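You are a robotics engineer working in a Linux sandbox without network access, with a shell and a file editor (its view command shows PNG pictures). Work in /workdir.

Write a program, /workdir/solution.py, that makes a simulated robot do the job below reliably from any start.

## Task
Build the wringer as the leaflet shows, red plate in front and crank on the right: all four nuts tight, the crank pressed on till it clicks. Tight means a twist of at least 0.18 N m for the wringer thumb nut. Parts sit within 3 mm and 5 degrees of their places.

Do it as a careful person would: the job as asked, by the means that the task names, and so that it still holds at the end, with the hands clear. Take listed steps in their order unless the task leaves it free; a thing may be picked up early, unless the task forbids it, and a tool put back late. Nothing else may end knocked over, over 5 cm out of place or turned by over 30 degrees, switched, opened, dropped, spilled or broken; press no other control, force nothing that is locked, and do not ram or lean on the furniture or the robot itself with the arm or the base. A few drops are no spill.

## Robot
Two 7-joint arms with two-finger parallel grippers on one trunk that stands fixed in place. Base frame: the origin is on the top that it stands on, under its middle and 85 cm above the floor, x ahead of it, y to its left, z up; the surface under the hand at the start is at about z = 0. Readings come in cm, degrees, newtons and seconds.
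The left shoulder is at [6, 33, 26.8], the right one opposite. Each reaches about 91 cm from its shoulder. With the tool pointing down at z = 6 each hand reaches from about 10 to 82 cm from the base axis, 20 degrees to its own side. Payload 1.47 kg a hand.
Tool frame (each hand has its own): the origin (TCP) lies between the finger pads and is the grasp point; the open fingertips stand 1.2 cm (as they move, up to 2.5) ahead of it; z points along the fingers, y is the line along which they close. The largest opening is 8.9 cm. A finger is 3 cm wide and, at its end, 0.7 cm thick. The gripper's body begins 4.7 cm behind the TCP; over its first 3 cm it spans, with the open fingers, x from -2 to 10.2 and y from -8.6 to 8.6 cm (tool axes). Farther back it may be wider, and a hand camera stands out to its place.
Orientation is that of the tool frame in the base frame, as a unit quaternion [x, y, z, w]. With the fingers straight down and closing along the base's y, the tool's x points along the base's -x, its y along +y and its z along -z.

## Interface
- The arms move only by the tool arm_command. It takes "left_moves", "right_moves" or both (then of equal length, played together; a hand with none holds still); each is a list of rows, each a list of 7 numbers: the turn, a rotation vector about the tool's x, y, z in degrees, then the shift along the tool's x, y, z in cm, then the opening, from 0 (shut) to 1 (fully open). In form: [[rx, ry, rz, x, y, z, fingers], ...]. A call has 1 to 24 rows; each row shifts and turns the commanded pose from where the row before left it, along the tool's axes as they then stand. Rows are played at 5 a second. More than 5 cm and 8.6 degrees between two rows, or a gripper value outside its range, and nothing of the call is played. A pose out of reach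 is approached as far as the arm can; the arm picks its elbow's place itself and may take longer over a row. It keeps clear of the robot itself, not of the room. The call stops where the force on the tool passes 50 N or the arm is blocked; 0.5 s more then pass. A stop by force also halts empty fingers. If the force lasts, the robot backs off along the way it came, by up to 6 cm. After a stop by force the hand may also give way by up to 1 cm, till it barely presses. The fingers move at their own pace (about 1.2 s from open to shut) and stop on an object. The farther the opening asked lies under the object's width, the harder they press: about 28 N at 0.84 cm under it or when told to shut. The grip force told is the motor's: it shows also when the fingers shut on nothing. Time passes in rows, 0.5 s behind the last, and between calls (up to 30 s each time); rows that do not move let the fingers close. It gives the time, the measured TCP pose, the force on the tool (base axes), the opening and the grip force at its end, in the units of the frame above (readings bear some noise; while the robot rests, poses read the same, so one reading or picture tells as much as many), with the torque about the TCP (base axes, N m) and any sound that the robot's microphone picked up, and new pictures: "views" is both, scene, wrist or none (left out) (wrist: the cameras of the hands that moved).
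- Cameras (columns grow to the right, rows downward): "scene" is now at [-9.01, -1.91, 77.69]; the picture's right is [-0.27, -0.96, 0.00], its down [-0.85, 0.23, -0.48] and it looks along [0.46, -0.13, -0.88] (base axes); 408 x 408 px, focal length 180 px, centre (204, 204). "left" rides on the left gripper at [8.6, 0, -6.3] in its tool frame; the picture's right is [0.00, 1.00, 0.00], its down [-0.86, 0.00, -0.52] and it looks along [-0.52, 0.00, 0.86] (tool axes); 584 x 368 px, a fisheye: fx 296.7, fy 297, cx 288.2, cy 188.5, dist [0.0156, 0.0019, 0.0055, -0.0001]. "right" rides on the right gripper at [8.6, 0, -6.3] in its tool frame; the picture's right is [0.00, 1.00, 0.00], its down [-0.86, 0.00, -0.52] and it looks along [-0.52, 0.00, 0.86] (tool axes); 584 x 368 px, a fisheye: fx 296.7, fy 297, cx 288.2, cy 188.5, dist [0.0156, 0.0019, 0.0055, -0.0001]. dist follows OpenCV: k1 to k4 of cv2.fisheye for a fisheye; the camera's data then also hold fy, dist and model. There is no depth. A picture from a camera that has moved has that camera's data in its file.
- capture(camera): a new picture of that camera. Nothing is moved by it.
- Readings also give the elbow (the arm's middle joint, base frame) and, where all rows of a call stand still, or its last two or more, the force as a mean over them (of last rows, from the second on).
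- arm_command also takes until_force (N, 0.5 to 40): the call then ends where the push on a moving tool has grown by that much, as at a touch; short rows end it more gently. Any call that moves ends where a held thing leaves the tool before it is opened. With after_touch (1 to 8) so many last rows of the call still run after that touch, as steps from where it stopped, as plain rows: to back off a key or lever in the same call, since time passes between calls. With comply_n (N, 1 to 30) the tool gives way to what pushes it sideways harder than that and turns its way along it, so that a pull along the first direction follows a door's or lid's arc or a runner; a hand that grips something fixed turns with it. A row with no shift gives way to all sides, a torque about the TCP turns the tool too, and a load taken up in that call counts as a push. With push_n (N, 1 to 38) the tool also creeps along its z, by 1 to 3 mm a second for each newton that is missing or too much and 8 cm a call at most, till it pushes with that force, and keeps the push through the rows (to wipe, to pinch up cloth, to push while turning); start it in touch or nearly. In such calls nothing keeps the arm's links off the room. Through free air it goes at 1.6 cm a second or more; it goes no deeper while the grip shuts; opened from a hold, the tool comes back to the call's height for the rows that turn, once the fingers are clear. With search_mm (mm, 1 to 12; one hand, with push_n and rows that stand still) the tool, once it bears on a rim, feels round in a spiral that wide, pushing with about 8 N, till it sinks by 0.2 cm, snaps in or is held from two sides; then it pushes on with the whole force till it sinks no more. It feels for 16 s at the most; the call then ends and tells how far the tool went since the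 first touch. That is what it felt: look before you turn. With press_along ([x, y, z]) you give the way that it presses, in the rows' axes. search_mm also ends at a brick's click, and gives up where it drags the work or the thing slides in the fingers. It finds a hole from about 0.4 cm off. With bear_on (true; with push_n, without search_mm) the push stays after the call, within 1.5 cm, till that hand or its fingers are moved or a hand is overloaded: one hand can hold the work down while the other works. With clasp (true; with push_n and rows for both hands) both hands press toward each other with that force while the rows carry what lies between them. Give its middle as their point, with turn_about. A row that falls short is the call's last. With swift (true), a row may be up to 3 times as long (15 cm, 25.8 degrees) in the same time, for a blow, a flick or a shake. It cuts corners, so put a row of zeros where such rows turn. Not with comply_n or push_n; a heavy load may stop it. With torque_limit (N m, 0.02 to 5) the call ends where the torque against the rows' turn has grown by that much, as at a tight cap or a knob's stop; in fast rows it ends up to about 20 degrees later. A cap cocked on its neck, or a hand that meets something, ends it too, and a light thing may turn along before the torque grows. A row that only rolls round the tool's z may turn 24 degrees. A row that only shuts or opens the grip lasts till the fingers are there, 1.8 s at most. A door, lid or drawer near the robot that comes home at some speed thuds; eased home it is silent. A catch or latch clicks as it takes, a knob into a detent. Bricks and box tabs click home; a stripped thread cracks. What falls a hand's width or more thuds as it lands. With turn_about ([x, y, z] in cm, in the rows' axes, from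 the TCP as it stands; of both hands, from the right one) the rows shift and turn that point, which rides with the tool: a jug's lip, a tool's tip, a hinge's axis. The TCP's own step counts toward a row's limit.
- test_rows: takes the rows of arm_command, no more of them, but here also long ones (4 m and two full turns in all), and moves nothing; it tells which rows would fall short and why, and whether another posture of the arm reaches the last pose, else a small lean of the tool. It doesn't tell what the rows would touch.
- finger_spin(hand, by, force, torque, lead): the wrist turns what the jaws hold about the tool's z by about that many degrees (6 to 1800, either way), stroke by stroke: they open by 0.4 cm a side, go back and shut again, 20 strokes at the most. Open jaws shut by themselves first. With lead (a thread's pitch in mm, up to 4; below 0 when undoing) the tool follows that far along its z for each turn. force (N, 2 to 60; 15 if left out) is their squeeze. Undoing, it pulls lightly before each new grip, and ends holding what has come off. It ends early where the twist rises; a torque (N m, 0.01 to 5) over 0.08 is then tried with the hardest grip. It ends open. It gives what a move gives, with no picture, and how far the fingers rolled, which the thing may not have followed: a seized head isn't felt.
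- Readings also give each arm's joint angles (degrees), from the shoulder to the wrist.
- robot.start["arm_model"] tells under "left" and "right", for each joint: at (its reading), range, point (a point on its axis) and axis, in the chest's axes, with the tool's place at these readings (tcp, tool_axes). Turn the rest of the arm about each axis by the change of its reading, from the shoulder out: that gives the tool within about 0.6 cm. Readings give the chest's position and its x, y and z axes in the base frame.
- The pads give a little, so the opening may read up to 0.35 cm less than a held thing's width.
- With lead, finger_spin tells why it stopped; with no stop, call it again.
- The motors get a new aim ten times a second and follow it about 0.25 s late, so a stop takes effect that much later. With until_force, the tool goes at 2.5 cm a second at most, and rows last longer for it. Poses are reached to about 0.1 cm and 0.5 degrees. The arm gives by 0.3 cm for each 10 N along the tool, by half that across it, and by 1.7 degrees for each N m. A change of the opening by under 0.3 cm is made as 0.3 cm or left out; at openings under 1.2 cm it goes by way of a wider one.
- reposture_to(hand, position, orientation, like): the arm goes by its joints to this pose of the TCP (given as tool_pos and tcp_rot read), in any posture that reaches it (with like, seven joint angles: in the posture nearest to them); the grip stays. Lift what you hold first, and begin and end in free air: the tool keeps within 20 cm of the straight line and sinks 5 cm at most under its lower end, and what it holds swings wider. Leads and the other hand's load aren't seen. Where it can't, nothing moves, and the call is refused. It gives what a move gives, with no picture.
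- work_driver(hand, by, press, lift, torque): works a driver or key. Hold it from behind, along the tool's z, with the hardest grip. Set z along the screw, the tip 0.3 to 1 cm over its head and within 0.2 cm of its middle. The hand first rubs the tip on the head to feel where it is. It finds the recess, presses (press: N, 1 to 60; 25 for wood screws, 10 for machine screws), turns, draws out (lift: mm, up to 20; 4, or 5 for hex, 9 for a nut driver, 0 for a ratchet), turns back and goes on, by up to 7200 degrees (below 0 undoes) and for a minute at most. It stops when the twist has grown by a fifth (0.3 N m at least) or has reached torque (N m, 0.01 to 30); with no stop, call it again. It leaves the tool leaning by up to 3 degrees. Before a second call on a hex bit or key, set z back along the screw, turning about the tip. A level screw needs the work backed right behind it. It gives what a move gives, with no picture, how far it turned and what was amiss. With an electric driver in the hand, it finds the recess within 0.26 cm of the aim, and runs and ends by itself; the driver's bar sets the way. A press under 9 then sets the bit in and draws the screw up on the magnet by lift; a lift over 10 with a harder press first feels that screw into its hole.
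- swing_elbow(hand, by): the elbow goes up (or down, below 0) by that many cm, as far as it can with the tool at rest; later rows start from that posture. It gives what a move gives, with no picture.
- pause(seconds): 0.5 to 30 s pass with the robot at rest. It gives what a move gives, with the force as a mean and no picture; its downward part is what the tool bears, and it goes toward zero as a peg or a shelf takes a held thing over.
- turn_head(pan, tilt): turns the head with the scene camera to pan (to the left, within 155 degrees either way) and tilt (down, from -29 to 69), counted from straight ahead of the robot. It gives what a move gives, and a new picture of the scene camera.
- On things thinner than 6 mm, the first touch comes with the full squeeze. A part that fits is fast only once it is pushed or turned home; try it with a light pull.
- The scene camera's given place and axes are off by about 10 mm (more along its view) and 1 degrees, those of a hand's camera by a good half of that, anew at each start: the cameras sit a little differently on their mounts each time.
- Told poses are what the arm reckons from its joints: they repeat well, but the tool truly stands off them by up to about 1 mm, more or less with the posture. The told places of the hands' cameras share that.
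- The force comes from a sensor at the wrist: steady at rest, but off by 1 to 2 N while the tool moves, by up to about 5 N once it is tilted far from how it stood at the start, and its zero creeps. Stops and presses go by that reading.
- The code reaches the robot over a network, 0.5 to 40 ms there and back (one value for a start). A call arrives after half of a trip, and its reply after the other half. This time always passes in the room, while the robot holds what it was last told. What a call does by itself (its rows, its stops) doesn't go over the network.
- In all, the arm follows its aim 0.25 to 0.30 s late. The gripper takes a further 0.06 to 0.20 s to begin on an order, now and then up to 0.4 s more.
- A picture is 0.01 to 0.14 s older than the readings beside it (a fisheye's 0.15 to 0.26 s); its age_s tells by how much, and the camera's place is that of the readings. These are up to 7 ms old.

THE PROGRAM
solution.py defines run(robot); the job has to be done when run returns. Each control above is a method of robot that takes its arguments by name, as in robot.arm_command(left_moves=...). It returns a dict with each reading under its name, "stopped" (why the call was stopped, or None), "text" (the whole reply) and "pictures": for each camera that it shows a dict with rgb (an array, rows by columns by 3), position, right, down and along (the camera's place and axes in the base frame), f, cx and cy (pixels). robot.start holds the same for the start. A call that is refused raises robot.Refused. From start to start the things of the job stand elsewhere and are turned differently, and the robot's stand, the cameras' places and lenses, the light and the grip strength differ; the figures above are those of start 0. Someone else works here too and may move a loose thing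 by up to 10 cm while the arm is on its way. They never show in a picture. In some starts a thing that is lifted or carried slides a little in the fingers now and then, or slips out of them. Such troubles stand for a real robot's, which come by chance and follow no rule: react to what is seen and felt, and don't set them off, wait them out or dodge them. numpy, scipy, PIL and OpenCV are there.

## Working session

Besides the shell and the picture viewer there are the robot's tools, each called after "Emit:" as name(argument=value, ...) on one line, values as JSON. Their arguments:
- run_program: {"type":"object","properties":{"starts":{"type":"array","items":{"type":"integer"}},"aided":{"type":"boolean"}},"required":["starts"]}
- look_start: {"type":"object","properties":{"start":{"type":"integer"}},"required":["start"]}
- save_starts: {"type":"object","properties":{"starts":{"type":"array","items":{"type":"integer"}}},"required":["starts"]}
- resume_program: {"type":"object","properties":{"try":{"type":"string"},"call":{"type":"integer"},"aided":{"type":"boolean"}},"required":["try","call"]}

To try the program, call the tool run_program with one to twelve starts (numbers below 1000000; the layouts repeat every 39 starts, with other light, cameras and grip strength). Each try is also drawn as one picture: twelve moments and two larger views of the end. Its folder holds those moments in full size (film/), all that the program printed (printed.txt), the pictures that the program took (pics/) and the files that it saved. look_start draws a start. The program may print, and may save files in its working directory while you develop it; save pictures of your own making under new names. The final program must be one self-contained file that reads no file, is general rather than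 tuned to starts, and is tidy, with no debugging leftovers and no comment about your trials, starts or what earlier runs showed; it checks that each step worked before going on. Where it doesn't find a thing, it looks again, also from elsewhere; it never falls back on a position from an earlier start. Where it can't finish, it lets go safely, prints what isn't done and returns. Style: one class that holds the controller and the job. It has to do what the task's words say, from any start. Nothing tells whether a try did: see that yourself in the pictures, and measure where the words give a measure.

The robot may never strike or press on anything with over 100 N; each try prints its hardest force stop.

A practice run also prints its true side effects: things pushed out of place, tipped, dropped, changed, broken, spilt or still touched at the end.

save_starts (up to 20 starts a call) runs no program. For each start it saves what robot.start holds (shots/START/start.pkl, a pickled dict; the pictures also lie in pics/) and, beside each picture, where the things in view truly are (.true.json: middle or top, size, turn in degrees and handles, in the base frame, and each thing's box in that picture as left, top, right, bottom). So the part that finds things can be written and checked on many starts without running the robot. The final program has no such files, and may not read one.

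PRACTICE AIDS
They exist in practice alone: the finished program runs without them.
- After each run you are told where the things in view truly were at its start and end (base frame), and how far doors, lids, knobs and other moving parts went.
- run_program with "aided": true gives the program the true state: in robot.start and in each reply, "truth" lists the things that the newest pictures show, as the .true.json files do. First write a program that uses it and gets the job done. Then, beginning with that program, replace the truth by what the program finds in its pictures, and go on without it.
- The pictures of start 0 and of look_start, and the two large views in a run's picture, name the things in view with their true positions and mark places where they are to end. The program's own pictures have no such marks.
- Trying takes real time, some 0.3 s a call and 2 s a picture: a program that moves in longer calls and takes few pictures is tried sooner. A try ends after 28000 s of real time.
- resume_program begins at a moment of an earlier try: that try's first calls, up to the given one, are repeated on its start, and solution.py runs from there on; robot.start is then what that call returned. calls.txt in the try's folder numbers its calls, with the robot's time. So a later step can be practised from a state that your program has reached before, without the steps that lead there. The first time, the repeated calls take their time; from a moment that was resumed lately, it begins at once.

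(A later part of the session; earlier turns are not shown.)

```bash
cd /workdir && cat src/d_motion.py
```

```text
    # ---------------------------------------------------------------- moving

    def tool(self, hand):
        pose = frame(self.readings[f"{hand}_tool_pos"])
        pose[:3, :3] = Rotation.from_quat(self.readings[f"{hand}_tcp_rot"]).as_matrix()
        return pose

    def gap(self, hand):
        return self.readings[f"{hand}_finger_gap"]

    def force(self, hand):
        return np.array(self.readings[f"{hand}_force"])

    def note(self, reply):
        """Takes in a reply, and notices when the held part is gone."""
        self.readings.update({"heard": None, **reply})
        if self.held and self.gap(self.held.hand) < self.held.width - 0.5:
            lost, self.held = self.held, None
            self.last_seen = self.tool(lost.hand) @ lost.pose
            raise RuntimeError(f"the {lost.name} slipped out of the fingers")
        return reply

    def play(self, hand, steps, **options):
        """Plays turns and shifts in the tool's axes. Tells whether they ran to their end."""
        rows = [[*map(float, step), self.opening[hand]] for step in steps]
        for first in range(0, len(rows), 24):
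            if self.note(self.robot.arm_command(**{f"{hand}_moves": rows[first:first + 24]}, **options))["stopped"]:
                return False
        return True

    @staticmethod
    def steps_along(poses, stride):
        """Short steps through the poses. The tool turns about the vertical by way of yaw 180."""
        path = [poses[0]]
        for a, b in zip(poses, poses[1:]):
            yaws = yaw_of(a), yaw_of(b)
            upright = frame(z=-yaws[0]) @ a
            lean = rotvec_of(frame(z=-yaws[1]) @ b @ inverse(upright))
            count = int(max(np.linalg.norm(b[:3, 3] - a[:3, 3]) / stride,
                            (abs(yaws[1] - yaws[0]) + np.linalg.norm(lean)) / 8)) + 1
            for share in np.arange(1, count + 1) / count:
                pose = frame(a[:3, 3] + share * (b[:3, 3] - a[:3, 3]), z=yaws[0] + share * (yaws[1] - yaws[0]))
                pose[:3, :3] = pose[:3, :3] @ turn(share * lean) @ upright[:3, :3]
                path.append(pose)
        return [np.r_[rotvec_of(step), step[:3, 3]] for step in (inverse(a) @ b for a, b in zip(path, path[1:]))]

    def glide(self, hand, *goals, stride=3.5, **options):
        return self.play(hand, self.steps_along([self.tool(hand), *goals], stride), **options)

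    def shift(self, hand, by, stride=3.5, **options):
        return self.glide(hand, shifted(self.tool(hand), by), stride=stride, **options)

    def sink(self, hand, height, stride, limit):
        """Goes straight down to a height, or till it is pushed back with the limit."""
        return self.shift(hand, (height - self.tool(hand)[2, 3]) * Z, stride, until_force=limit)

    def rise(self, hand, height=SAFE_HEIGHT):
        if self.tool(hand)[2, 3] < height - 0.5:
            self.shift(hand, (height - self.tool(hand)[2, 3]) * Z)

    def settle(self, hand, goal, tolerance=0.05):
        """Trims the pose till it reads as the goal."""
        for _ in range(4):
            error = inverse(self.tool(hand)) @ goal
            if np.linalg.norm(error[:3, 3]) < tolerance and np.linalg.norm(rotvec_of(error)) < 7 * tolerance:
                break
            if not self.glide(hand, goal, stride=0.4, until_force=5):
                break

    def approach(self, hand, goal, tolerance=0.05):
        """Goes gently to a pose that should be free."""
        if not self.glide(hand, goal, stride=0.5, until_force=7):
            raise RuntimeError(f"the {hand} hand met something on its way")
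        self.settle(hand, goal, tolerance)

    def travel(self, hand, goal):
        """Goes to a pose by way of a height that clears the posts, with the other arm out of the way."""
        other = OTHER[hand]
        if np.linalg.norm(self.tool(other)[:2, 3] - goal[:2, 3]) < 35 or self.tool(other)[1, 3] * SIDE[other] < 25:
            self.go_home(other)
        here = self.tool(hand)
        height = max(SAFE_HEIGHT, min(here[2, 3], goal[2, 3]))
        ways = [shifted(pose, max(0, height - pose[2, 3]) * Z) for pose in (here, goal)]
        if not self.glide(hand, *ways):
            raise RuntimeError(f"the {hand} arm was stopped")
        if goal[2, 3] < height:
            self.approach(hand, goal, 0.3)

    def go_home(self, hand):
        """Takes an arm to its own side, into a posture with the elbow up."""
        home = HOME * [1, SIDE[hand], 1]
        self.rise(hand, HOME[2] - 2)
        self.note(self.robot.reposture_to(hand=hand, position=list(home), orientation=[1.0, 0.0, 0.0, 0.0],
                                          like=HOME_JOINTS))

    def set_fingers(self, hand, width):
        self.opening[hand] = float(np.clip(width / WIDEST, 0, 1))
        self.play(hand, [np.zeros(6)])

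    def see(self, hand):
        self.play(hand, np.zeros((2, 6)), views="wrist")
        return self.make_view(hand, self.readings["pictures"][hand], self.tool(hand), self.gap(hand))

    def look_at(self, hand, point, distance, yaw=180, lean=0):
        """A picture that has a point a little clear of its middle, away from the fingers."""
        pose = tool_at(point, yaw, lean)
        self.travel(hand, pose @ frame(-CAMERA - distance * turn(-26 * Y) @ Z))
        return self.see(hand)

    # ---------------------------------------------------------------- taking stock

    def holes_in(self, view, centre):
        """The holes of the small parts around a centre: their places, pixels and true heights."""
        holes = []
        for name, kind in (("block", "hole"), ("plate", "hole"), ("nut", "nut hole")):
            for thing in self.search(view, name, centre, 22):
                for hole in SHAPES[name].holes:
                    found = self.fit(view, kind, thing.pose @ frame(hole), [0.1, 0.1, 0.001, 0.01, 0.01, 0.01])
                    if found.holes > 0.7:
                        place = found.pose[:3, 3]
                        holes.append((place, self.project(view, place), TRAY_FLOOR + hole[2]))
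        return holes

    def adjust_mount(self, hand, sightings, places, heights):
        """Finds the camera's true mount and the holes' places that agree best with all sightings."""
        def misses(unknown):
            points = unknown[7:].reshape(-1, 3)
            out = [unknown[:7] / [3, 3, 3, 3, 3, 3, 0.2], (points[:, 2] - heights) / 0.05]
            for view, numbers, pixels in sightings:
                self.mount_view(view, unknown[:7])
                out.append((self.project(view, points[numbers]) - pixels).ravel())
            return np.concatenate(out)

        unknown = np.r_[self.mount[hand], np.ravel(places)]
        for scale in (4.0, 0.6):
            unknown = least_squares(misses, unknown, loss="cauchy", f_scale=scale, max_nfev=40).x
        self.mount[hand] = unknown[:7]
        return list(unknown[7:].reshape(-1, 3)), np.median(np.abs(misses(unknown)[7 + len(places):]))

    def calibrate(self, hand):
        """Looks at the parts on a hand's side from several ways to learn how its camera really sits."""
        centre = np.array([36.0, 33.0 * SIDE[hand], 1.0])
        sightings, places, heights = [], [], []
        for yaw, lean, distance in SURVEY:
            view = self.look_at(hand, centre, distance, yaw, lean)
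            numbers, pixels = [], []
            for place, pixel, height in self.holes_in(view, centre):
                away = [np.linalg.norm(place - p) + 10 * abs(height - h) for p, h in zip(places, heights)]
                if min(away, default=np.inf) > 2.4:
                    away.append(0)
                    places.append(place)
                    heights.append(height)
                numbers.append(np.argmin(away))
                pixels.append(pixel)
            if numbers:
                sightings.append((view, np.array(numbers), np.array(pixels)))
                places, miss = self.adjust_mount(hand, sightings, places, heights)
                centre[:2] = np.median(places, 0)[:2] - [2, 3 * SIDE[hand]]
        print(hand, self.mount[hand].round(2), round(miss, 2))
        return [view for view, _, _ in sightings]

    def take_stock(self, views, name, most):
        """The things of a kind that the pictures agree on best."""
        groups = []
        for view in views:
            centre = view.eye - view.axes[:, 2] * view.eye[2] / view.axes[2, 2]
            for found in self.search(view, name, centre, 26):
                group = next((g for g in groups if apart(g[0].pose, found.pose) < 0.8), None)
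                group.append(found) if group else groups.append([found])
        groups.sort(key=lambda group: -sum(found.edges - 0.6 for found in group))
        return [max(group, key=lambda found: found.edges) for group in groups[:most] if len(group) > 1]

    def survey(self):
        for hand in HANDS:
            self.go_home(hand)
        views = [view for hand in HANDS for view in self.calibrate(hand)[::2]]
        for name in GRIPS:
            self.loose += self.take_stock(views, name, sum(part == name for part, _ in STEPS))
        self.find_bed("right")

    def find_bed(self, hand):
        views = []
        for x, y, yaw in ((34, -10, 180), (34, -10, 110), (30, 0, 250), (30, -20, 180), (40, -10, 180)):
            views.append(self.look_at(hand, (x, y, 2), 33, yaw, 15))
            for self.bed in self.take_stock(views[-2:], "bed", 1) if len(views) > 1 else ():
                return
        raise RuntimeError("the bed was not found")
```

```bash
cd /workdir && cat src/e_job.py; cat x2.py dbg.py mk.py dev.py t5.py
```

```text
    def assembly(self):
        """The bed and what has been built on it."""
        return [self.bed] + [SimpleNamespace(name=name, pose=self.bed.pose @ seat) for name, seat in self.built]

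    def nearer_hand(self, pose):
        return "left" if pose[1, 3] > self.bed.pose[1, 3] + 2 else "right"

    def is_known(self, found):
        """Whether the place where something was seen is taken by a thing that is accounted for."""
        points = carried(found.pose, self.shape_points(found.name))
        return self.hidden(1e4 * Z, points * [1, 1, 0], self.solids_of([self.bed, *self.loose]), 0.1).mean() > 0.3

    def hunt(self, name):
        """Looks for a part near where it was last seen, then all over the table."""
        near = [] if self.last_seen is None else [(*self.last_seen[:2, 3], yaw) for yaw in (180, 100, 260)]
        for x, y, yaw in near + [(x, y, 180) for x in (30, 48) for y in (20, 48, -8, -36, -62)]:
            centre = np.array([np.clip(x, 26, 48), y, 1])
            view = self.look_at(self.nearer_hand(frame(centre)), centre, 28, yaw, 10)
            new = [found for found in self.search(view, name, centre, 20) if not self.is_known(found)]
            self.say("hunt", None, name, centre, len(new))
            if new:
                self.loose.append(new[0])
                return True
        return False

    # ---------------------------------------------------------------- picking up

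    def grip_pose(self, name, yaw):
        """The tool's pose in a part's own frame."""
        hold = GRIPS[name]
        return tool_at((0, 0, hold.tip), yaw, hold.lean) @ frame((hold.along, 0, -self.tip_reach(hold.width)))

    def hand_solids(self, tool, gap):
        body = [box((0, 0, -6.2), (5.8, 10.4, 3)), box((0, 0, -14), (8, 10.4, 12.6)), box((7, 0, -8), (8.2, 2.8, 4)),
                box((0, 0, -5.5), (2.4, 12 + 0.55 * gap, 5))]
        return self.finger_solids(tool, gap) + [(tool, solid) for solid in body]

    def clearance(self, tool, gap, things):
        """How much room the hand has on its way down to a pose, up to 1 cm."""
        points = np.concatenate([carried(thing.pose, self.shape_points(thing.name)) for thing in things])
        points = points[np.linalg.norm(points[:, :2] - tool[:2, 3], axis=1) < 16]
        solids = self.hand_solids(tool, gap)
        return next((room for room in (1.0, 0.6, 0.3, 0.1)
                     if not self.hidden(tool[:3, 3] - 1e4 * Z, points, solids, room).any()), 0.0)

    def choose_grip(self, thing, yaw):
        """The pose of the thing, among those that look alike, and the tool's pose on it that suit best."""
        name, hold = thing.name, GRIPS[thing.name]
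        alike = [frame(z=z) for z in (0, 180)[:1 + (name not in ("crank", "cream roller"))]]
        if name in ROUND_PARTS:
            alike = [frame(z=z - yaw_of(thing.pose)) for z in range(0, 360, 15)]
        if "roller" in name:
            alike = [frame(y=y) @ same for y in (0, -12, 12, -22, 22) for same in alike]
        others = self.assembly() + [other for other in self.loose if other is not thing]

        def cost(choice):
            pose, tool = choice
            off = abs(yaw_of(tool) - 180)
            room = self.clearance(tool, hold.width + hold.spare, others)
            return off / 90 + 100 * (off > 115) + 8 * (1 - pose[2, 2]) - 4 * room + 20 * (room == 0)

        yaws = (yaw, 360 - yaw) if name == "cream roller" else (yaw,)
        return min(((thing.pose @ same, thing.pose @ same @ self.grip_pose(name, y)) for same in alike for y in yaws),
                   key=cost)

    def hover_over(self, thing, yaw):
        """Looks at a part from close above. Tells whether it is still there."""
        hand, hold = self.nearer_hand(thing.pose), GRIPS[thing.name]
        self.opening[hand] = min(1.0, (hold.width + hold.spare) / WIDEST)
        for _ in range(3):
            self.travel(hand, shifted(self.choose_grip(thing, yaw)[1], (14 if thing.name in LONG_PARTS else 7) * Z))
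            view = self.see(hand)
            found = self.fit_lying(view, thing.name, thing.pose, 0.3)
            self.say("found", found, found.pose[:3, 3] - thing.pose[:3, 3])
            if not self.convincing(found, 0.5, 0.72):
                near = [f for f in self.search(view, thing.name, thing.pose[:3, 3], 3) if f.edges > found.edges]
                found = near[0] if near else found
            if found.edges < 0.58 or found.tint < 0.25:
                break
            moved, thing.pose = apart(found.pose, thing.pose), found.pose
            if moved < 0.7:
                return True
        return False

    def find_part(self, name, side, yaw):
        """The loose part of a kind that is handiest for a side, with a hand over it."""
        for _ in range(8):
            if not any(thing.name == name for thing in self.loose) and not self.hunt(name):
                break
            thing = max((thing for thing in self.loose if thing.name == name),
                        key=lambda t: 100 * side * SIDE[self.nearer_hand(t.pose)] - t.pose[0, 3])
            if self.hover_over(thing, yaw):
                return thing
            self.forget(thing)
            self.hunt(name)
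        raise RuntimeError(f"no {name} was found")

    def forget(self, thing):
        self.loose = [other for other in self.loose if other is not thing]
        self.last_seen = thing.pose

    def pick_up(self, thing, yaw):
        hand, hold = self.nearer_hand(thing.pose), GRIPS[thing.name]
        pose, goal = self.choose_grip(thing, yaw)
        self.approach(hand, shifted(goal, (self.tool(hand)[2, 3] - goal[2, 3]) * Z), 0.1)
        self.approach(hand, shifted(goal, 2.2 * Z))
        self.glide(hand, goal, stride=0.2, until_force=4)
        if self.tool(hand)[2, 3] > goal[2, 3] + 0.35:
            raise RuntimeError(f"the fingers did not get down to the {thing.name}")
        self.set_fingers(hand, 0)
        self.say("gripped", None, hand, self.gap(hand), self.tool(hand)[:3, 3] - goal[:3, 3])
        if abs(self.gap(hand) - hold.width) > 0.3:
            self.set_fingers(hand, hold.width + hold.spare)
            raise RuntimeError(f"the fingers missed the {thing.name}")
        self.forget(thing)
        self.held = SimpleNamespace(name=thing.name, hand=hand, width=self.gap(hand), origin=pose,
                                    pose=inverse(self.tool(hand)) @ pose)
        self.held.pose[1, 3] = 0
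        self.shift(hand, 3 * Z, 1.0)
        self.fit_held(self.see(hand))

    def fit_held(self, view):
        """Finds how the part sits in the fingers, where it may have slid."""
        def fit(start, spread):
            return self.fit(view, self.held.name, start, spread, (), view.tool[:3, :3], view.tool[:3, 3])

        start, fine = view.tool @ self.held.pose, [0.12, 0.05, 0.08, 0.3, 0.7, 0.3]
        found = fit(start, fine)
        slid = fit(fit(start, [0.5, 0.05, 0.5, 0.5, 6, 0.5]).pose, fine)
        self.say("in hand", found, slid.edges, (inverse(view.tool) @ slid.pose)[:3, 3] - self.held.pose[:3, 3], rotvec_of(inverse(start) @ slid.pose))
        if slid.edges > found.edges + 0.08:
            found = slid
            self.held.pose = inverse(view.tool) @ slid.pose
        self.held.seen = inverse(view.tool) @ found.pose
        return found

    def let_go(self):
        held, self.held = self.held, None
        self.last_seen = self.tool(held.hand) @ held.pose
        self.set_fingers(held.hand, held.width + GRIPS[held.name].spare)

    def put_back(self):
        """Sets the held part down where it was taken from."""
        held = self.held
        goal = held.origin @ inverse(held.pose)
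        self.travel(held.hand, shifted(goal, 6 * Z))
        self.sink(held.hand, goal[2, 3] - 1.5, 0.25, 4)
        self.let_go()
        self.rise(held.hand)

    # ---------------------------------------------------------------- putting in place

    def fit_bed(self, view, around=()):
        """Corrects the bed's pose by a picture. Tells whether the bed was there."""
        found = self.fit(view, "bed", self.bed.pose, [0.2, 0.2, 0.03, 0.05, 0.05, 0.6], [*self.assembly()[1:], *around])
        self.say("bed", found)
        if found.edges > 0.6 and found.seen > 0.3:
            self.bed.pose = found.pose
        return found.edges > 0.6 and found.seen > 0.3

    def holding_at(self, pose):
        """The tool's pose that puts the held part at a pose."""
        return pose @ inverse(self.held.seen)

    def aim(self, seat):
        """Holds the part over the posts and looks at both. Gives the tool's pose for the seated part."""
        hand = self.held.hand
        beside = [(-8, -5, 2), (8, -5, 2)] if self.held.name in LONG_PARTS else [(0, 0, 0), (3, 0, 3)]
        for offset in beside * 2:
            above = frame(offset) @ shifted(seat, (POST_TOP + 3 - seat[2, 3]) * Z)
            self.travel(hand, self.holding_at(self.bed.pose @ above))
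            view = self.see(hand)
            if self.fit_bed(view, [self.fit_held(view)]):
                return self.holding_at(self.bed.pose @ seat)
            if offset == beside[1]:
                self.find_bed(hand)
        raise RuntimeError("the bed was lost from sight")

    def lay_in(self, seat):
        """Lays the pan on the bed or a roller in its notches."""
        hand = self.held.hand
        for along in (0, 0.12, -0.12, 0.24, -0.24):
            goal = shifted(self.aim(seat), along * self.bed.pose[:3, 1])
            self.glide(hand, shifted(goal, (self.tool(hand)[2, 3] - goal[2, 3]) * Z))
            self.approach(hand, shifted(goal, 1.9 * Z))
            self.glide(hand, shifted(goal, -0.5 * Z), stride=0.11, until_force=3.5)
            self.say("laid", None, self.tool(hand)[:3, 3] - goal[:3, 3], self.force(hand))
            if abs(self.tool(hand)[2, 3] - goal[2, 3]) < 0.3:
                return
        raise RuntimeError(f"the {self.held.name} did not go down into its place")

    def enter_posts(self, seat):
        """Gets the held part's holes over the tips of the posts. Gives the tool's height for the seated
        part and the force that the hand felt in free air."""
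        hand = self.held.hand
        for attempt in range(4):
            goal = self.aim(seat)
            tips = goal[2, 3] + POST_TOP - seat[2, 3]
            self.glide(hand, shifted(goal, (self.tool(hand)[2, 3] - goal[2, 3]) * Z))
            self.approach(hand, shifted(goal, (tips + 0.4 - goal[2, 3]) * Z))
            free = self.force(hand)
            self.sink(hand, tips - 0.65, 0.1, 5)
            self.say("enter", None, self.tool(hand)[2, 3] - tips, self.force(hand) - free)
            if self.tool(hand)[2, 3] > tips - 0.4 and attempt:
                self.play(hand, np.zeros((3, 6)), push_n=6, search_mm=3)
                self.say("searched", None, self.tool(hand)[:3, 3] - goal[:3, 3], self.tool(hand)[2, 3] - tips, self.readings["text"][-200:])
            if self.tool(hand)[2, 3] < tips - 0.4:
                return goal[2, 3], free
        raise RuntimeError(f"the {self.held.name} did not go on the posts")

    def slide_down(self, height, free):
        """Lowers the held part along the posts. It gives way where it rubs and feels round where it catches."""
        hand, last = self.held.hand, np.zeros(3)
        for attempt, nudge in enumerate(NUDGES * 2):
            if self.tool(hand)[2, 3] < height + 0.1:
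                return
            rub = (self.force(hand) - free) * [1, 1, 0]
            if np.linalg.norm(rub) > 1.3:
                aside, last = rub * (0.015 + 0.06 / np.linalg.norm(rub)), np.zeros(3)
            else:
                aside, last = 0.09 * (nudge - last), nudge
            if aside.any():
                self.shift(hand, aside + 0.1 * Z * (attempt > 0))
            arrived = self.sink(hand, height, 0.15 if self.tool(hand)[2, 3] < height + 3 else 0.4, 5 + attempt / 2)
            self.say("slide", None, arrived, rub, aside, self.tool(hand)[2, 3] - height, self.force(hand) - free)
            if arrived:
                return
        raise RuntimeError(f"the {self.held.name} stuck on the posts")

    def stack(self, seat):
        """Puts a part with holes down on the posts. A block slides the last of the way by itself, as the
        hand is too wide to follow it between the posts."""
        hand = self.held.hand
        seated, free = self.enter_posts(seat)
        self.slide_down(seated + max(SHOULDER - 0.4 - seat[2, 3], 0.3), free)
        if self.held.name == "block":
            return self.slide_down(seated + LOWEST_HELD_BLOCK - seat[2, 3], free)
        self.slide_down(seated + 0.35, free)
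        self.sink(hand, seated - 0.4, 0.08, 4)
        self.say("seat", None, self.tool(hand)[2, 3] - seated, self.force(hand) - free)

    def spin_tight(self, hand, rounds):
        """Spins a nut on till the twist is reached."""
        for _ in range(rounds):
            reply = self.note(self.robot.finger_spin(hand=hand, by=1800, force=15, torque=TWIST, lead=PITCH_MM))
            self.opening[hand] = self.gap(hand) / WIDEST
            self.say("spun", None, reply["fingers rolled"], reply["strokes"], self.tool(hand)[:3, 3], yaw_of(self.tool(hand)), str(reply["stopped"]))
            if "twist" in (reply["stopped"] or ""):
                return
        raise RuntimeError("a nut did not get tight")

    def screw_on(self, seat):
        hand = self.held.hand
        seated, free = self.enter_posts(seat)
        thread = seated + THREAD_START - seat[2, 3]
        self.slide_down(thread + 0.2, free)
        self.sink(hand, thread - 0.4, 0.08, 4)
        self.say("thread", None, self.tool(hand)[2, 3] - thread, self.force(hand) - free)
        self.last_seen, self.held = self.bed.pose @ seat, None
        self.spin_tight(hand, 5)

    def retighten(self, seat):
        """Tries the twist on a nut that is on."""
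        pose = self.bed.pose @ seat
        hand, hold = self.nearer_hand(pose), GRIPS["nut"]
        self.opening[hand] = (hold.width + hold.spare) / WIDEST
        self.travel(hand, shifted(pose @ self.grip_pose("nut", NUT_YAW), 5 * Z))
        self.fit_bed(self.see(hand))
        self.approach(hand, self.bed.pose @ seat @ self.grip_pose("nut", NUT_YAW))
        self.spin_tight(hand, 3)
        self.rise(hand)

    def press_crank(self, seat):
        """Slides the crank on the roller's stub and presses till it clicks."""
        hand, stub = self.held.hand, self.bed.pose @ seat

        def out(by, up=0.0):
            return self.holding_at(stub @ frame((0, -by, up)))

        for attempt in range(4):
            self.travel(hand, out(2.5, 8))
            view = self.see(hand)
            found = self.fit(view, "stub", stub, [0.2, 0.2, 0.02, 0.1, 0.01, 0.1], [self.fit_held(view)], stub[:3, :3])
            self.say("stub", found)
            stub = found.pose if found.edges > 0.5 else stub
            self.approach(hand, out(STUB_LENGTH + 0.8), 0.1)
            self.fit_held(self.see(hand))
            self.settle(hand, out(STUB_LENGTH + 0.5))
            free, inward = self.force(hand), stub[:3, 1]
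            entered = self.glide(hand, out(0.5), stride=0.1, until_force=6)
            self.say("crank entry", None, entered, self.tool(hand)[:3, 3] - out(0)[:3, 3], self.force(hand) - free)
            if not entered and attempt:
                self.play(hand, np.zeros((3, 6)), push_n=8, search_mm=3, press_along=list(inward @ self.tool(hand)[:3, :3]))
            if (out(0)[:3, 3] - self.tool(hand)[:3, 3]) @ inward < STUB_LENGTH - 0.6:
                for _ in range(30):
                    if self.readings["heard"] or (free - self.force(hand)) @ inward > 42:
                        break
                    self.shift(hand, 0.13 * inward)
                clicked, push = self.readings["heard"], (free - self.force(hand)) @ inward
                self.say("pressed", None, str(clicked), self.tool(hand)[:3, 3] - out(0)[:3, 3], self.force(hand) - free)
                self.shift(hand, -0.03 * push * inward)
                if clicked:
                    return
            self.glide(hand, out(STUB_LENGTH + 0.9), stride=0.3, until_force=15)
        raise RuntimeError("the crank did not click")

    def sits(self, name, seat):
        """Looks whether a part is in its place, from a second side if need be."""
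        hand = self.nearer_hand(self.bed.pose @ seat)
        if name in LONG_PARTS:
            hand = min(HANDS, key=lambda h: apart(self.tool(h), self.bed.pose))
        end = np.sign(seat[1, 3]) or -1
        spread = [0.08, 0.08, 0.25, 1.5, 1.5, 1]
        if name == "crank":
            seat, spread = seat @ frame(y=-90), [0.2, 0.2, 0.1, 1, 10, 1]
        for aside, height in ((0, 21), (-35, 23), (35, 23)):
            above = (seat[0, 3], end * max(abs(seat[1, 3]) + 3 * (name == "crank"), 7), height)
            self.travel(hand, self.bed.pose @ tool_at(above, 180 + end * 90 + aside))
            view = self.see(hand)
            self.fit_bed(view, [SimpleNamespace(name=name, pose=self.bed.pose @ seat)])
            found = self.fit(view, name, self.bed.pose @ seat, spread, self.assembly())
            self.say("placed", found)
            if found.edges > 0.55 and found.tint > 0.25 and np.abs(found.change[:3]).max() < 0.45:
                return True
        return False

    # ---------------------------------------------------------------- the job

    def install(self, name, seat):
        side = np.sign(seat[1, 3])
        yaw = NUT_YAW if name == "nut" else 270 if side > 0 else 90
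        put = {"pan": self.lay_in, "black roller": self.lay_in, "cream roller": self.lay_in,
               "nut": self.screw_on, "crank": self.press_crank}.get(name, self.stack)
        for _ in range(4):
            try:
                if self.held:
                    self.put_back()
                self.pick_up(self.find_part(name, side, yaw), yaw)
                put(seat)
                if self.held:
                    self.let_go()
                if self.sits(name, seat):
                    self.built.append((name, seat))
                    return
                self.say("does not sit")
            except (RuntimeError, self.robot.Refused) as trouble:
                print(f"Trying again: {trouble}.")
                self.trouble()
        raise RuntimeError(f"the {name} could not be put in place")
import sys, traceback
def run(robot):
    out = sys.stdout; sys.stdout = open('log.txt', 'w', buffering=1)
    w = Dev(robot); t0 = time.time()
    try:
        if not w.restore():
            w.survey(); print(len(w.loose), 'parts', w.bed.pose[:3, 3], time.time() - t0)
        for k, (name, place) in enumerate(STEPS):
            if k < len(w.built): continue
            w.save(k); print(f'== {k} {name} {place} call {w.calls} t {w.readings["time"]} real {time.time() - t0:.0f}')
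            w.install(name, frame(place))
            if k == 17:
                for n, p in STEPS[14:18]: w.retighten(frame(p))
        for h in HANDS: w.go_home(h)
    except RuntimeError as e:
        print('unfinished', e)
    except Exception:
        print(traceback.format_exc())
    finally:
        w.dump(); sys.stdout.close(); sys.stdout = out
        print('built', len(w.built), 'real', round(time.time() - t0), [l.strip()[:60] for l in open('log.txt') if l.startswith(('Trying', 'unfinished', 'Trace'))][:6])


import pickle, time, base64
np.set_printoptions(precision=2, suppress=True, linewidth=200)
class Dev(WringerBuilder):
    def __init__(self, robot):
        super().__init__(robot); self.log = []; self.calls = 0; self.tag = ''
    def note(self, reply):
        self.calls += 1
        if reply.get('stopped') and 'as much as was asked' not in reply['stopped']: print('   [stop]', self.calls, reply['stopped'])
        for line in reply['text'].split('\n'):
            if any(k in line.lower() for k in ('sound', 'heard', 'short', 'thud', 'click')): print('   [text]', self.calls, line)
        return super().note(reply)
    def make_view(self, hand, picture, tool, gap):
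        v = super().make_view(hand, picture, tool, gap); v.number = len(self.log)
        self.log.append(dict(h=hand, pic=picture, p=tool[:3, 3], R=tool[:3, :3], gap=gap, j=self.readings[hand + '_joint angles'], mount=self.mount[hand].copy(), tag=self.tag, call=self.calls, bed=None if self.bed is None else self.bed.pose.copy()))
        return v
    def trouble(self):
        for h in HANDS: print('   ', h, self.tool(h)[:3, 3], self.gap(h))
        r = self.robot.capture(camera='scene'); self.calls += 1
        h = min(HANDS, key=lambda h: self.tool(h)[2, 3]); self.see(h)
    def dump(self):
        pickle.dump(self.log, open('views.pkl', 'wb'))
    def say(self, what, found=None, *more):
        text = '' if found is None else f'{found.change} e{found.edges:.2f} h{found.holes:.2f} t{found.tint:.2f} s{found.seen:.2f}'
        print(f' [{self.calls}|v{len(self.log) - 1}] {what}', text, *[np.round(x, 2) if not isinstance(x, (str, bool)) else x for x in more])
        if found is not None and hasattr(found, 'debug'): self.log[-1].setdefault('fits', []).append((what, found.name, found.pose, found.debug))
    KEEP = ('opening', 'mount', 'balance', 'bed', 'loose', 'built', 'calls')
    def save(self, tag):
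        slim = lambda t: SimpleNamespace(name=t.name, pose=t.pose)
        d = {k: getattr(self, k) for k in self.KEEP}; d['bed'] = slim(self.bed); d['loose'] = [slim(t) for t in self.loose]
        pickle.dump(d, open(f'state_{tag}.pkl', 'wb'))
    def restore(self):
        if 'STATE' in globals(): self.__dict__.update(pickle.loads(base64.b64decode(STATE))); return True
# mk.py runfile [state.pkl]
import sys,dev,base64,pickle
s=dev.build()+open('dbg.py').read()+open(sys.argv[1]).read()
if len(sys.argv)>2:
    b=open(sys.argv[2],'rb').read(); s+='\nSTATE=%r\n'%base64.b64encode(b); print('call',pickle.loads(b)['calls'])
open('solution.py','w').write(s)
# offline helpers
import numpy as np, cv2, pickle, glob, importlib, types, sys
np.set_printoptions(precision=3,suppress=True,linewidth=200)
def build(files=None):
    import os
    fs=sorted(glob.glob('/workdir/src/*.py'))
    src=''
    for f in fs:
        if f.endswith('b_vision.py') and not any(x.endswith('a_init.py') for x in fs): src+='\n\nclass WringerBuilder:\n'
        src+=open(f).read()
    return src
def module():
    m=types.ModuleType('sol'); exec(compile(build(),'sol','exec'),m.__dict__); return m
def blank(m):
    w=m.WringerBuilder.__new__(m.WringerBuilder); w.balance={}; w.mount={h:np.zeros(7) for h in m.HANDS}; w.things=[]; w.built=[]; return w
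def draw(view,fits,sc=3,crop=None,gain=1.0):
    im=cv2.resize(np.clip(view.image*gain,0,255).astype('uint8'),None,fx=sc,fy=sc,interpolation=cv2.INTER_CUBIC)
    allp=[]
    for f in fits:
        if not hasattr(f,'debug'): continue
        px,ac,miss,sharp,lab,_=f.debug; allp.append(px)
        for p,m,s in zip(px,miss,sharp):
            c=(0,255,0) if abs(m)<.5 and s>.02 else (255,255,0) if abs(m)<1.2 and s>.02 else (255,0,255)
            cv2.circle(im,tuple(int(v*8) for v in (p+.5)*sc-.5),8,c,-1,cv2.LINE_AA,3)
    if crop and allp:
        p=np.concatenate(allp); a=np.maximum(p.min(0)-crop,0).astype(int)*sc; b=(p.max(0)+crop).astype(int)*sc; im=im[a[1]:b[1],a[0]:b[0]]
    return np.ascontiguousarray(im[::-1,::-1])
from meas import sheet
# offline search check over the survey pictures of several starts
from dev import *
import json,time
m=module(); F=m.frame
NAMES={'wringer bed':'bed','bearing block':'block','blue spring':'spring','pressure plate':'plate','black roller':'black roller','cream roller':'cream roller','white drip pan':'pan','wringer bridge':'bridge','wringer thumb nut':'nut'}
def load(run):
    L=pickle.load(open(f'runs/{run}/views.pkl','rb')); w=blank(m)
    for v in L: w.mount[v['h']]=v['mount']
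    vs=[]
    for v in L:
        T=F(v['p']);T[:3,:3]=v['R']; vs.append(w.make_view(v['h'],v['pic'],T,v['gap']))
    return w,vs,L
if __name__=='__main__':
  for s in sys.argv[1:]:
    w,vs,L=load(s); print('=====',s,w.balance)
    for n in m.SHAPES:
        if 'hole' in n: continue
        cl=[]
        for i,v in enumerate(vs):
            c=v.eye+v.axes[:,2]*(-v.eye[2]/v.axes[2,2])
            for f in w.search(v,n,c,25):
                for k in cl:
                    if m.apart(k[0][1].pose,f.pose)<1.5: k.append((i,f));break
                else: cl.append([(i,f)])
        cl.sort(key=lambda k:-len(k))
        out=[]
        for k in cl:
            P=np.array([f.pose[:3,3] for i,f in k]); 
            out.append(f"{np.median(P,0).round(2)} n{len(k)} sd{np.abs(P-np.median(P,0)).max(0).round(2)} e{np.min([f.edges for i,f in k]):.2f}/{np.max([f.edges for i,f in k]):.2f} t{np.min([f.tint for i,f in k]):.2f}" if len(k)>2 else f"({P[0][0]:.0f},{P[0][1]:.0f} n{len(k)} e{k[0][1].edges:.2f})")
        print(n,' '.join(out))
```

```bash
cd /workdir && cat runs/017_start30/log.txt | cut -c1-200 | tail -90
```

```text
 [520|v79] placed [ 0.05 -0.   -0.02  0.72  0.5   0.  ] e0.78 h0.55 t1.00 s0.87
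== 12 spring (2.6, 11.5, 10.9) call 520 t 967.9 real 1272
 [523|v80] hunt  spring [ 34.14 -19.84   1.  ] 0
 [526|v81] hunt  spring [ 34.14 -19.84   1.  ] 0
 [529|v82] hunt  spring [ 34.14 -19.84   1.  ] 0
 [534|v83] hunt  spring [30 20  1] 1
 [538|v84] found [ 0. -0.  0.  0.  0. -0.] e0.99 h1.00 t1.00 s1.00 [ 0.05 -0.06  0.  ]
 [546|v84] gripped  left 1.64 [-0.01 -0.09 -0.05]
 [548|v85] in hand [ 0.02  0.11  0.08 -0.05  0.22  0.  ] e0.65 h0.85 t0.94 s0.73 0.72 [ 0.02  0.12 -0.07] [-2.92 -0.08  0.01]
 [551|v86] in hand [ 0.02 -0.01 -0.06  0.06  0.27 -0.  ] e0.67 h0.48 t1.00 s0.56 0.78 [ 0.19 -0.01 -0.34] [-9.08  0.21 -0.  ]
 [551|v86] bed [-0.03 -0.08 -0.02 -0.03  0.02  0.05] e0.82 h0.00 t0.79 s0.60
 [555|v86] enter  0.18 [0.1 0.1 0.3]
 [558|v87] in hand [-0.01 -0.01  0.03 -0.02 -0.06 -0.01] e0.76 h0.68 t1.00 s0.58 0.86 [-0.08  0.01  0.11] [ 1.26  0.24 -0.02]
 [558|v87] bed [ 0.02  0.   -0.02 -0.03 -0.    0.06] e0.75 h0.00 t0.70 s0.52
 [564|v87] enter  -0.57 [-0.1  1.2  0.5]
 [565|v87] slide  False [-0.1  1.2  0. ] [0. 0. 0.] 0.99 [0.1 0.2 0. ]
 [567|v87] slide  False [0.1 0.2 0. ] [0.   0.09 0.  ] 0.98 [-0.1  0.3 -0.2]
 [569|v87] slide  False [-0.1  0.3 -0. ] [-0.   -0.18  0.  ] 0.99 [-0.4  3.2  0.8]
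 [571|v87] slide  False [-0.4  3.2  0. ] [-0.01  0.11  0.  ] 0.99 [-0.1  0.9  0.5]
 [573|v87] slide  False [-0.1  0.9  0. ] [-0.08 -0.05  0.  ] 0.92 [0.2 3.2 0.9]
 [575|v87] slide  False [0.2 3.2 0. ] [0.01 0.11 0.  ] 0.76 [0.2 0.7 0.8]
 [577|v87] slide  False [0.2 0.7 0. ] [ 0.08 -0.05  0.  ] 0.76 [0.4 0.8 0.5]
 [579|v87] slide  False [0.4 0.8 0. ] [-0.08  0.05  0.  ] 0.76 [0.3 0.6 0.7]
 [581|v87] slide  False [0.3 0.6 0. ] [0.   0.09 0.  ] 0.77 [0.5 0.4 0.8]
 [583|v87] slide  False [0.5 0.4 0. ] [-0.   -0.18  0.  ] 0.76 [0.1 3.3 1.5]
 [585|v87] slide  False [0.1 3.3 0. ] [0.   0.11 0.  ] 0.75 [0.6 0.5 0.5]
 [587|v87] slide  False [0.6 0.5 0. ] [-0.08 -0.05  0.  ] 0.75 [0.3 0.7 0.7]
 [589|v87] slide  False [0.3 0.7 0. ] [0.   0.09 0.  ] 0.74 [0.6 0.1 0.9]
 [591|v87] slide  False [0.6 0.1 0. ] [ 0.16 -0.09  0.  ] 0.77 [ 0.   0.2 -0.2]
Trying again: the spring stuck on the posts.
    left [32.2   3.07 16.99] 1.64
    right [ 40.01 -32.98  31.98] 2.84
 [603|v89] hunt  spring [31.44 32.73  1.  ] 1
 [607|v90] found [ 0.   -0.    0.   -0.    0.01 -0.  ] e0.87 h0.75 t1.00 s1.00 [ 0.03 -0.01  0.  ]
 [615|v90] gripped  left 1.64 [ 0.08 -0.07  0.03]
 [617|v91] in hand [ 0.01  0.1   0.07 -0.01 -0.08 -0.01] e0.72 h0.76 t0.98 s0.74 0.71 [-0.16  0.1   0.21] [-0.27  0.16  0.01]
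 [620|v92] in hand [ 0.01 -0.02 -0.01 -0.04 -0.16  0.  ] e0.63 h0.57 t1.00 s0.57 0.66 [ 0.11  0.01 -0.19] [-4.79  0.19 -0.01]
 [620|v92] bed [-0.01 -0.05 -0.   -0.01  0.01 -0.04] e0.82 h0.00 t0.77 s0.59
 [623|v92] enter  -0.7 [0.1 0.2 0.1]
 [624|v92] slide  False [0.1 0.2 0. ] [0. 0. 0.] 0.46 [0.3 0.3 0.3]
 [626|v92] slide  True [0.3 0.3 0. ] [0.   0.09 0.  ] 0.08 [0.  0.  0.3]
 [627|v92] slide  True [0. 0. 0.] [0. 0. 0.] -0.06 [0.  0.4 0.2]
 [628|v92] seat  0.01 [-0.1  0.5  0.7]
 [632|v93] bed [-0.04  0.02  0.01 -0.02  0.01 -0.02] e0.83 h0.00 t0.66 s0.57
 [632|v93] placed [ 0.03  0.06 -0.24 -0.76 -0.22 -0.  ] e0.72 h0.64 t1.00 s0.68
== 13 bridge (0, 0, 13.1) call 632 t 1145.3 real 1587
 [635|v94] found [-0.   -0.   -0.   -0.03 -0.03 -0.  ] e0.96 h1.00 t0.95 s1.00 [-0.01  0.02 -0.01]
 [640|v94] gripped  left 2.8 [ 0.03 -0.02  0.  ]
 [642|v95] in hand [ 0.03  0.02 -0.06 -0.12  0.4  -0.39] e0.72 h0.42 t0.88 s0.52 0.76 [ 0.05  0.05 -0.04] [-0.34  0.52  0.39]
 [646|v96] in hand [ 0.15  0.07 -0.07  0.21 -0.27 -0.36] e0.82 h0.33 t0.56 s0.51 0.8 [ 0.14  0.08 -0.1 ] [ 0.4  -0.39  0.35]
 [646|v96] bed [ 0.04  0.01 -0.    0.    0.    0.1 ] e0.87 h0.00 t0.00 s0.21
 [650|v97] in hand [ 0.14  0.06 -0.11  0.1  -0.35 -0.39] e0.79 h0.47 t0.62 s0.51 0.79 [ 0.13  0.08 -0.17] [ 0.58 -0.07  0.43]
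 [650|v97] bed [ 0.05 -0.02 -0.    0.   -0.01 -0.11] e0.81 h0.00 t0.77 s0.23
Trying again: the bed was not found.
    left [ 39.65 -10.1   26.02] 2.8
    right [ 40.01 -32.98  31.98] 2.84
 [676|v104] hunt  bridge [36.49 20.62  1.  ] 1
 [679|v105] found [-0.   -0.01  0.   -0.03 -0.02  0.01] e0.95 h1.00 t0.95 s1.00 [-0.02  0.01 -0.  ]
 [687|v105] gripped  left 2.8 [0.07 0.06 0.05]
 [689|v106] in hand [ 0.04  0.08 -0.02 -0.29  0.39 -0.04] e0.73 h0.39 t0.88 s0.53 0.76 [0.06 0.1  0.01] [-0.41  0.62  0.04]
 [693|v107] in hand [ 0.15  0.07 -0.08  0.18 -0.24  0.06] e0.82 h0.36 t0.59 s0.52 0.82 [ 0.14  0.06 -0.11] [ 0.35 -0.32 -0.06]
 [693|v107] bed [ 0.05  0.   -0.    0.    0.    0.05] e0.87 h0.00 t0.00 s0.21
 [697|v108] in hand [ 0.13  0.07 -0.13  0.17 -0.31  0.03] e0.78 h0.46 t0.63 s0.52 0.77 [ 0.11  0.06 -0.18] [ 0.46 -0.24 -0.02]
 [697|v108] bed [ 0.06 -0.   -0.    0.01 -0.   -0.16] e0.87 h0.00 t1.00 s0.23
Trying again: the bed was not found.
    left [39.6  -9.96 26.16] 2.8
    right [ 40.01 -32.98  31.98] 2.84
 [724|v115] hunt  bridge [36.23 20.55  1.  ] 1
 [727|v116] found [ 0.   -0.    0.   -0.03  0.01  0.  ] e0.94 h0.95 t0.95 s1.00 [-0.02 -0.02  0.  ]
 [731|v116] gripped  left 2.8 [ 0.04 -0.04  0.1 ]
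 [733|v117] in hand [ 0.03  0.08 -0.   -0.29  0.52  0.1 ] e0.71 h0.42 t0.88 s0.53 0.75 [0.06 0.1  0.04] [-0.56  0.68 -0.09]
 [737|v118] in hand [ 0.18  0.07 -0.07  0.08 -0.04  0.12] e0.85 h0.38 t0.60 s0.52 0.84 [ 0.17  0.06 -0.09] [ 0.14 -0.21 -0.12]
 [737|v118] bed [ 0.05  0.01 -0.    0.    0.    0.17] e0.92 h0.00 t0.00 s0.22
 [741|v119] in hand [ 0.16  0.1  -0.14  0.07 -0.2   0.09] e0.82 h0.46 t0.66 s0.52 0.8 [ 0.15  0.09 -0.19] [ 0.39 -0.1  -0.07]
 [741|v119] bed [ 0.03 -0.02 -0.    0.01 -0.01 -0.08] e0.82 h0.00 t0.86 s0.23
Trying again: the bed was not found.
    left [ 39.58 -10.    26.19] 2.8
    right [ 40.02 -32.97  31.98] 2.84
 [768|v126] hunt  bridge [36.12 20.46  1.  ] 1
 [771|v127] found [-0.   -0.   -0.   -0.   -0.03 -0.  ] e0.94 h1.00 t0.95 s1.00 [-0.01  0.02 -0.  ]
 [779|v127] gripped  left 2.8 [-0.1   0.07 -0.05]
 [781|v128] in hand [ 0.03  0.1   0.06  0.18 -0.22 -0.01] e0.73 h0.26 t0.88 s0.53 0.74 [0.   0.1  0.08] [ 0.51  1.61 -0.01]
 [785|v129] in hand [ 0.15  0.02 -0.09 -0.19 -0.17 -0.24] e0.72 h0.42 t0.72 s0.50 0.69 [ 0.15  0.05 -0.13] [0.29 0.41 0.26]
 [785|v129] bed [ 0.05  0.01 -0.    0.    0.    0.2 ] e0.91 h0.00 t0.00 s0.22
 [789|v130] in hand [ 0.13  0.04 -0.11  0.14 -0.16 -0.26] e0.82 h0.47 t0.67 s0.50 0.81 [ 0.12  0.05 -0.16] [ 0.37 -0.18  0.29]
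 [789|v130] bed [ 0.05 -0.01 -0.    0.01 -0.01 -0.07] e0.85 h0.00 t0.85 s0.23
Trying again: the bed was not found.
    left [ 39.6  -10.    26.05] 2.8
    right [ 40.02 -32.97  31.98] 2.84
unfinished the bridge could not be put in place
```

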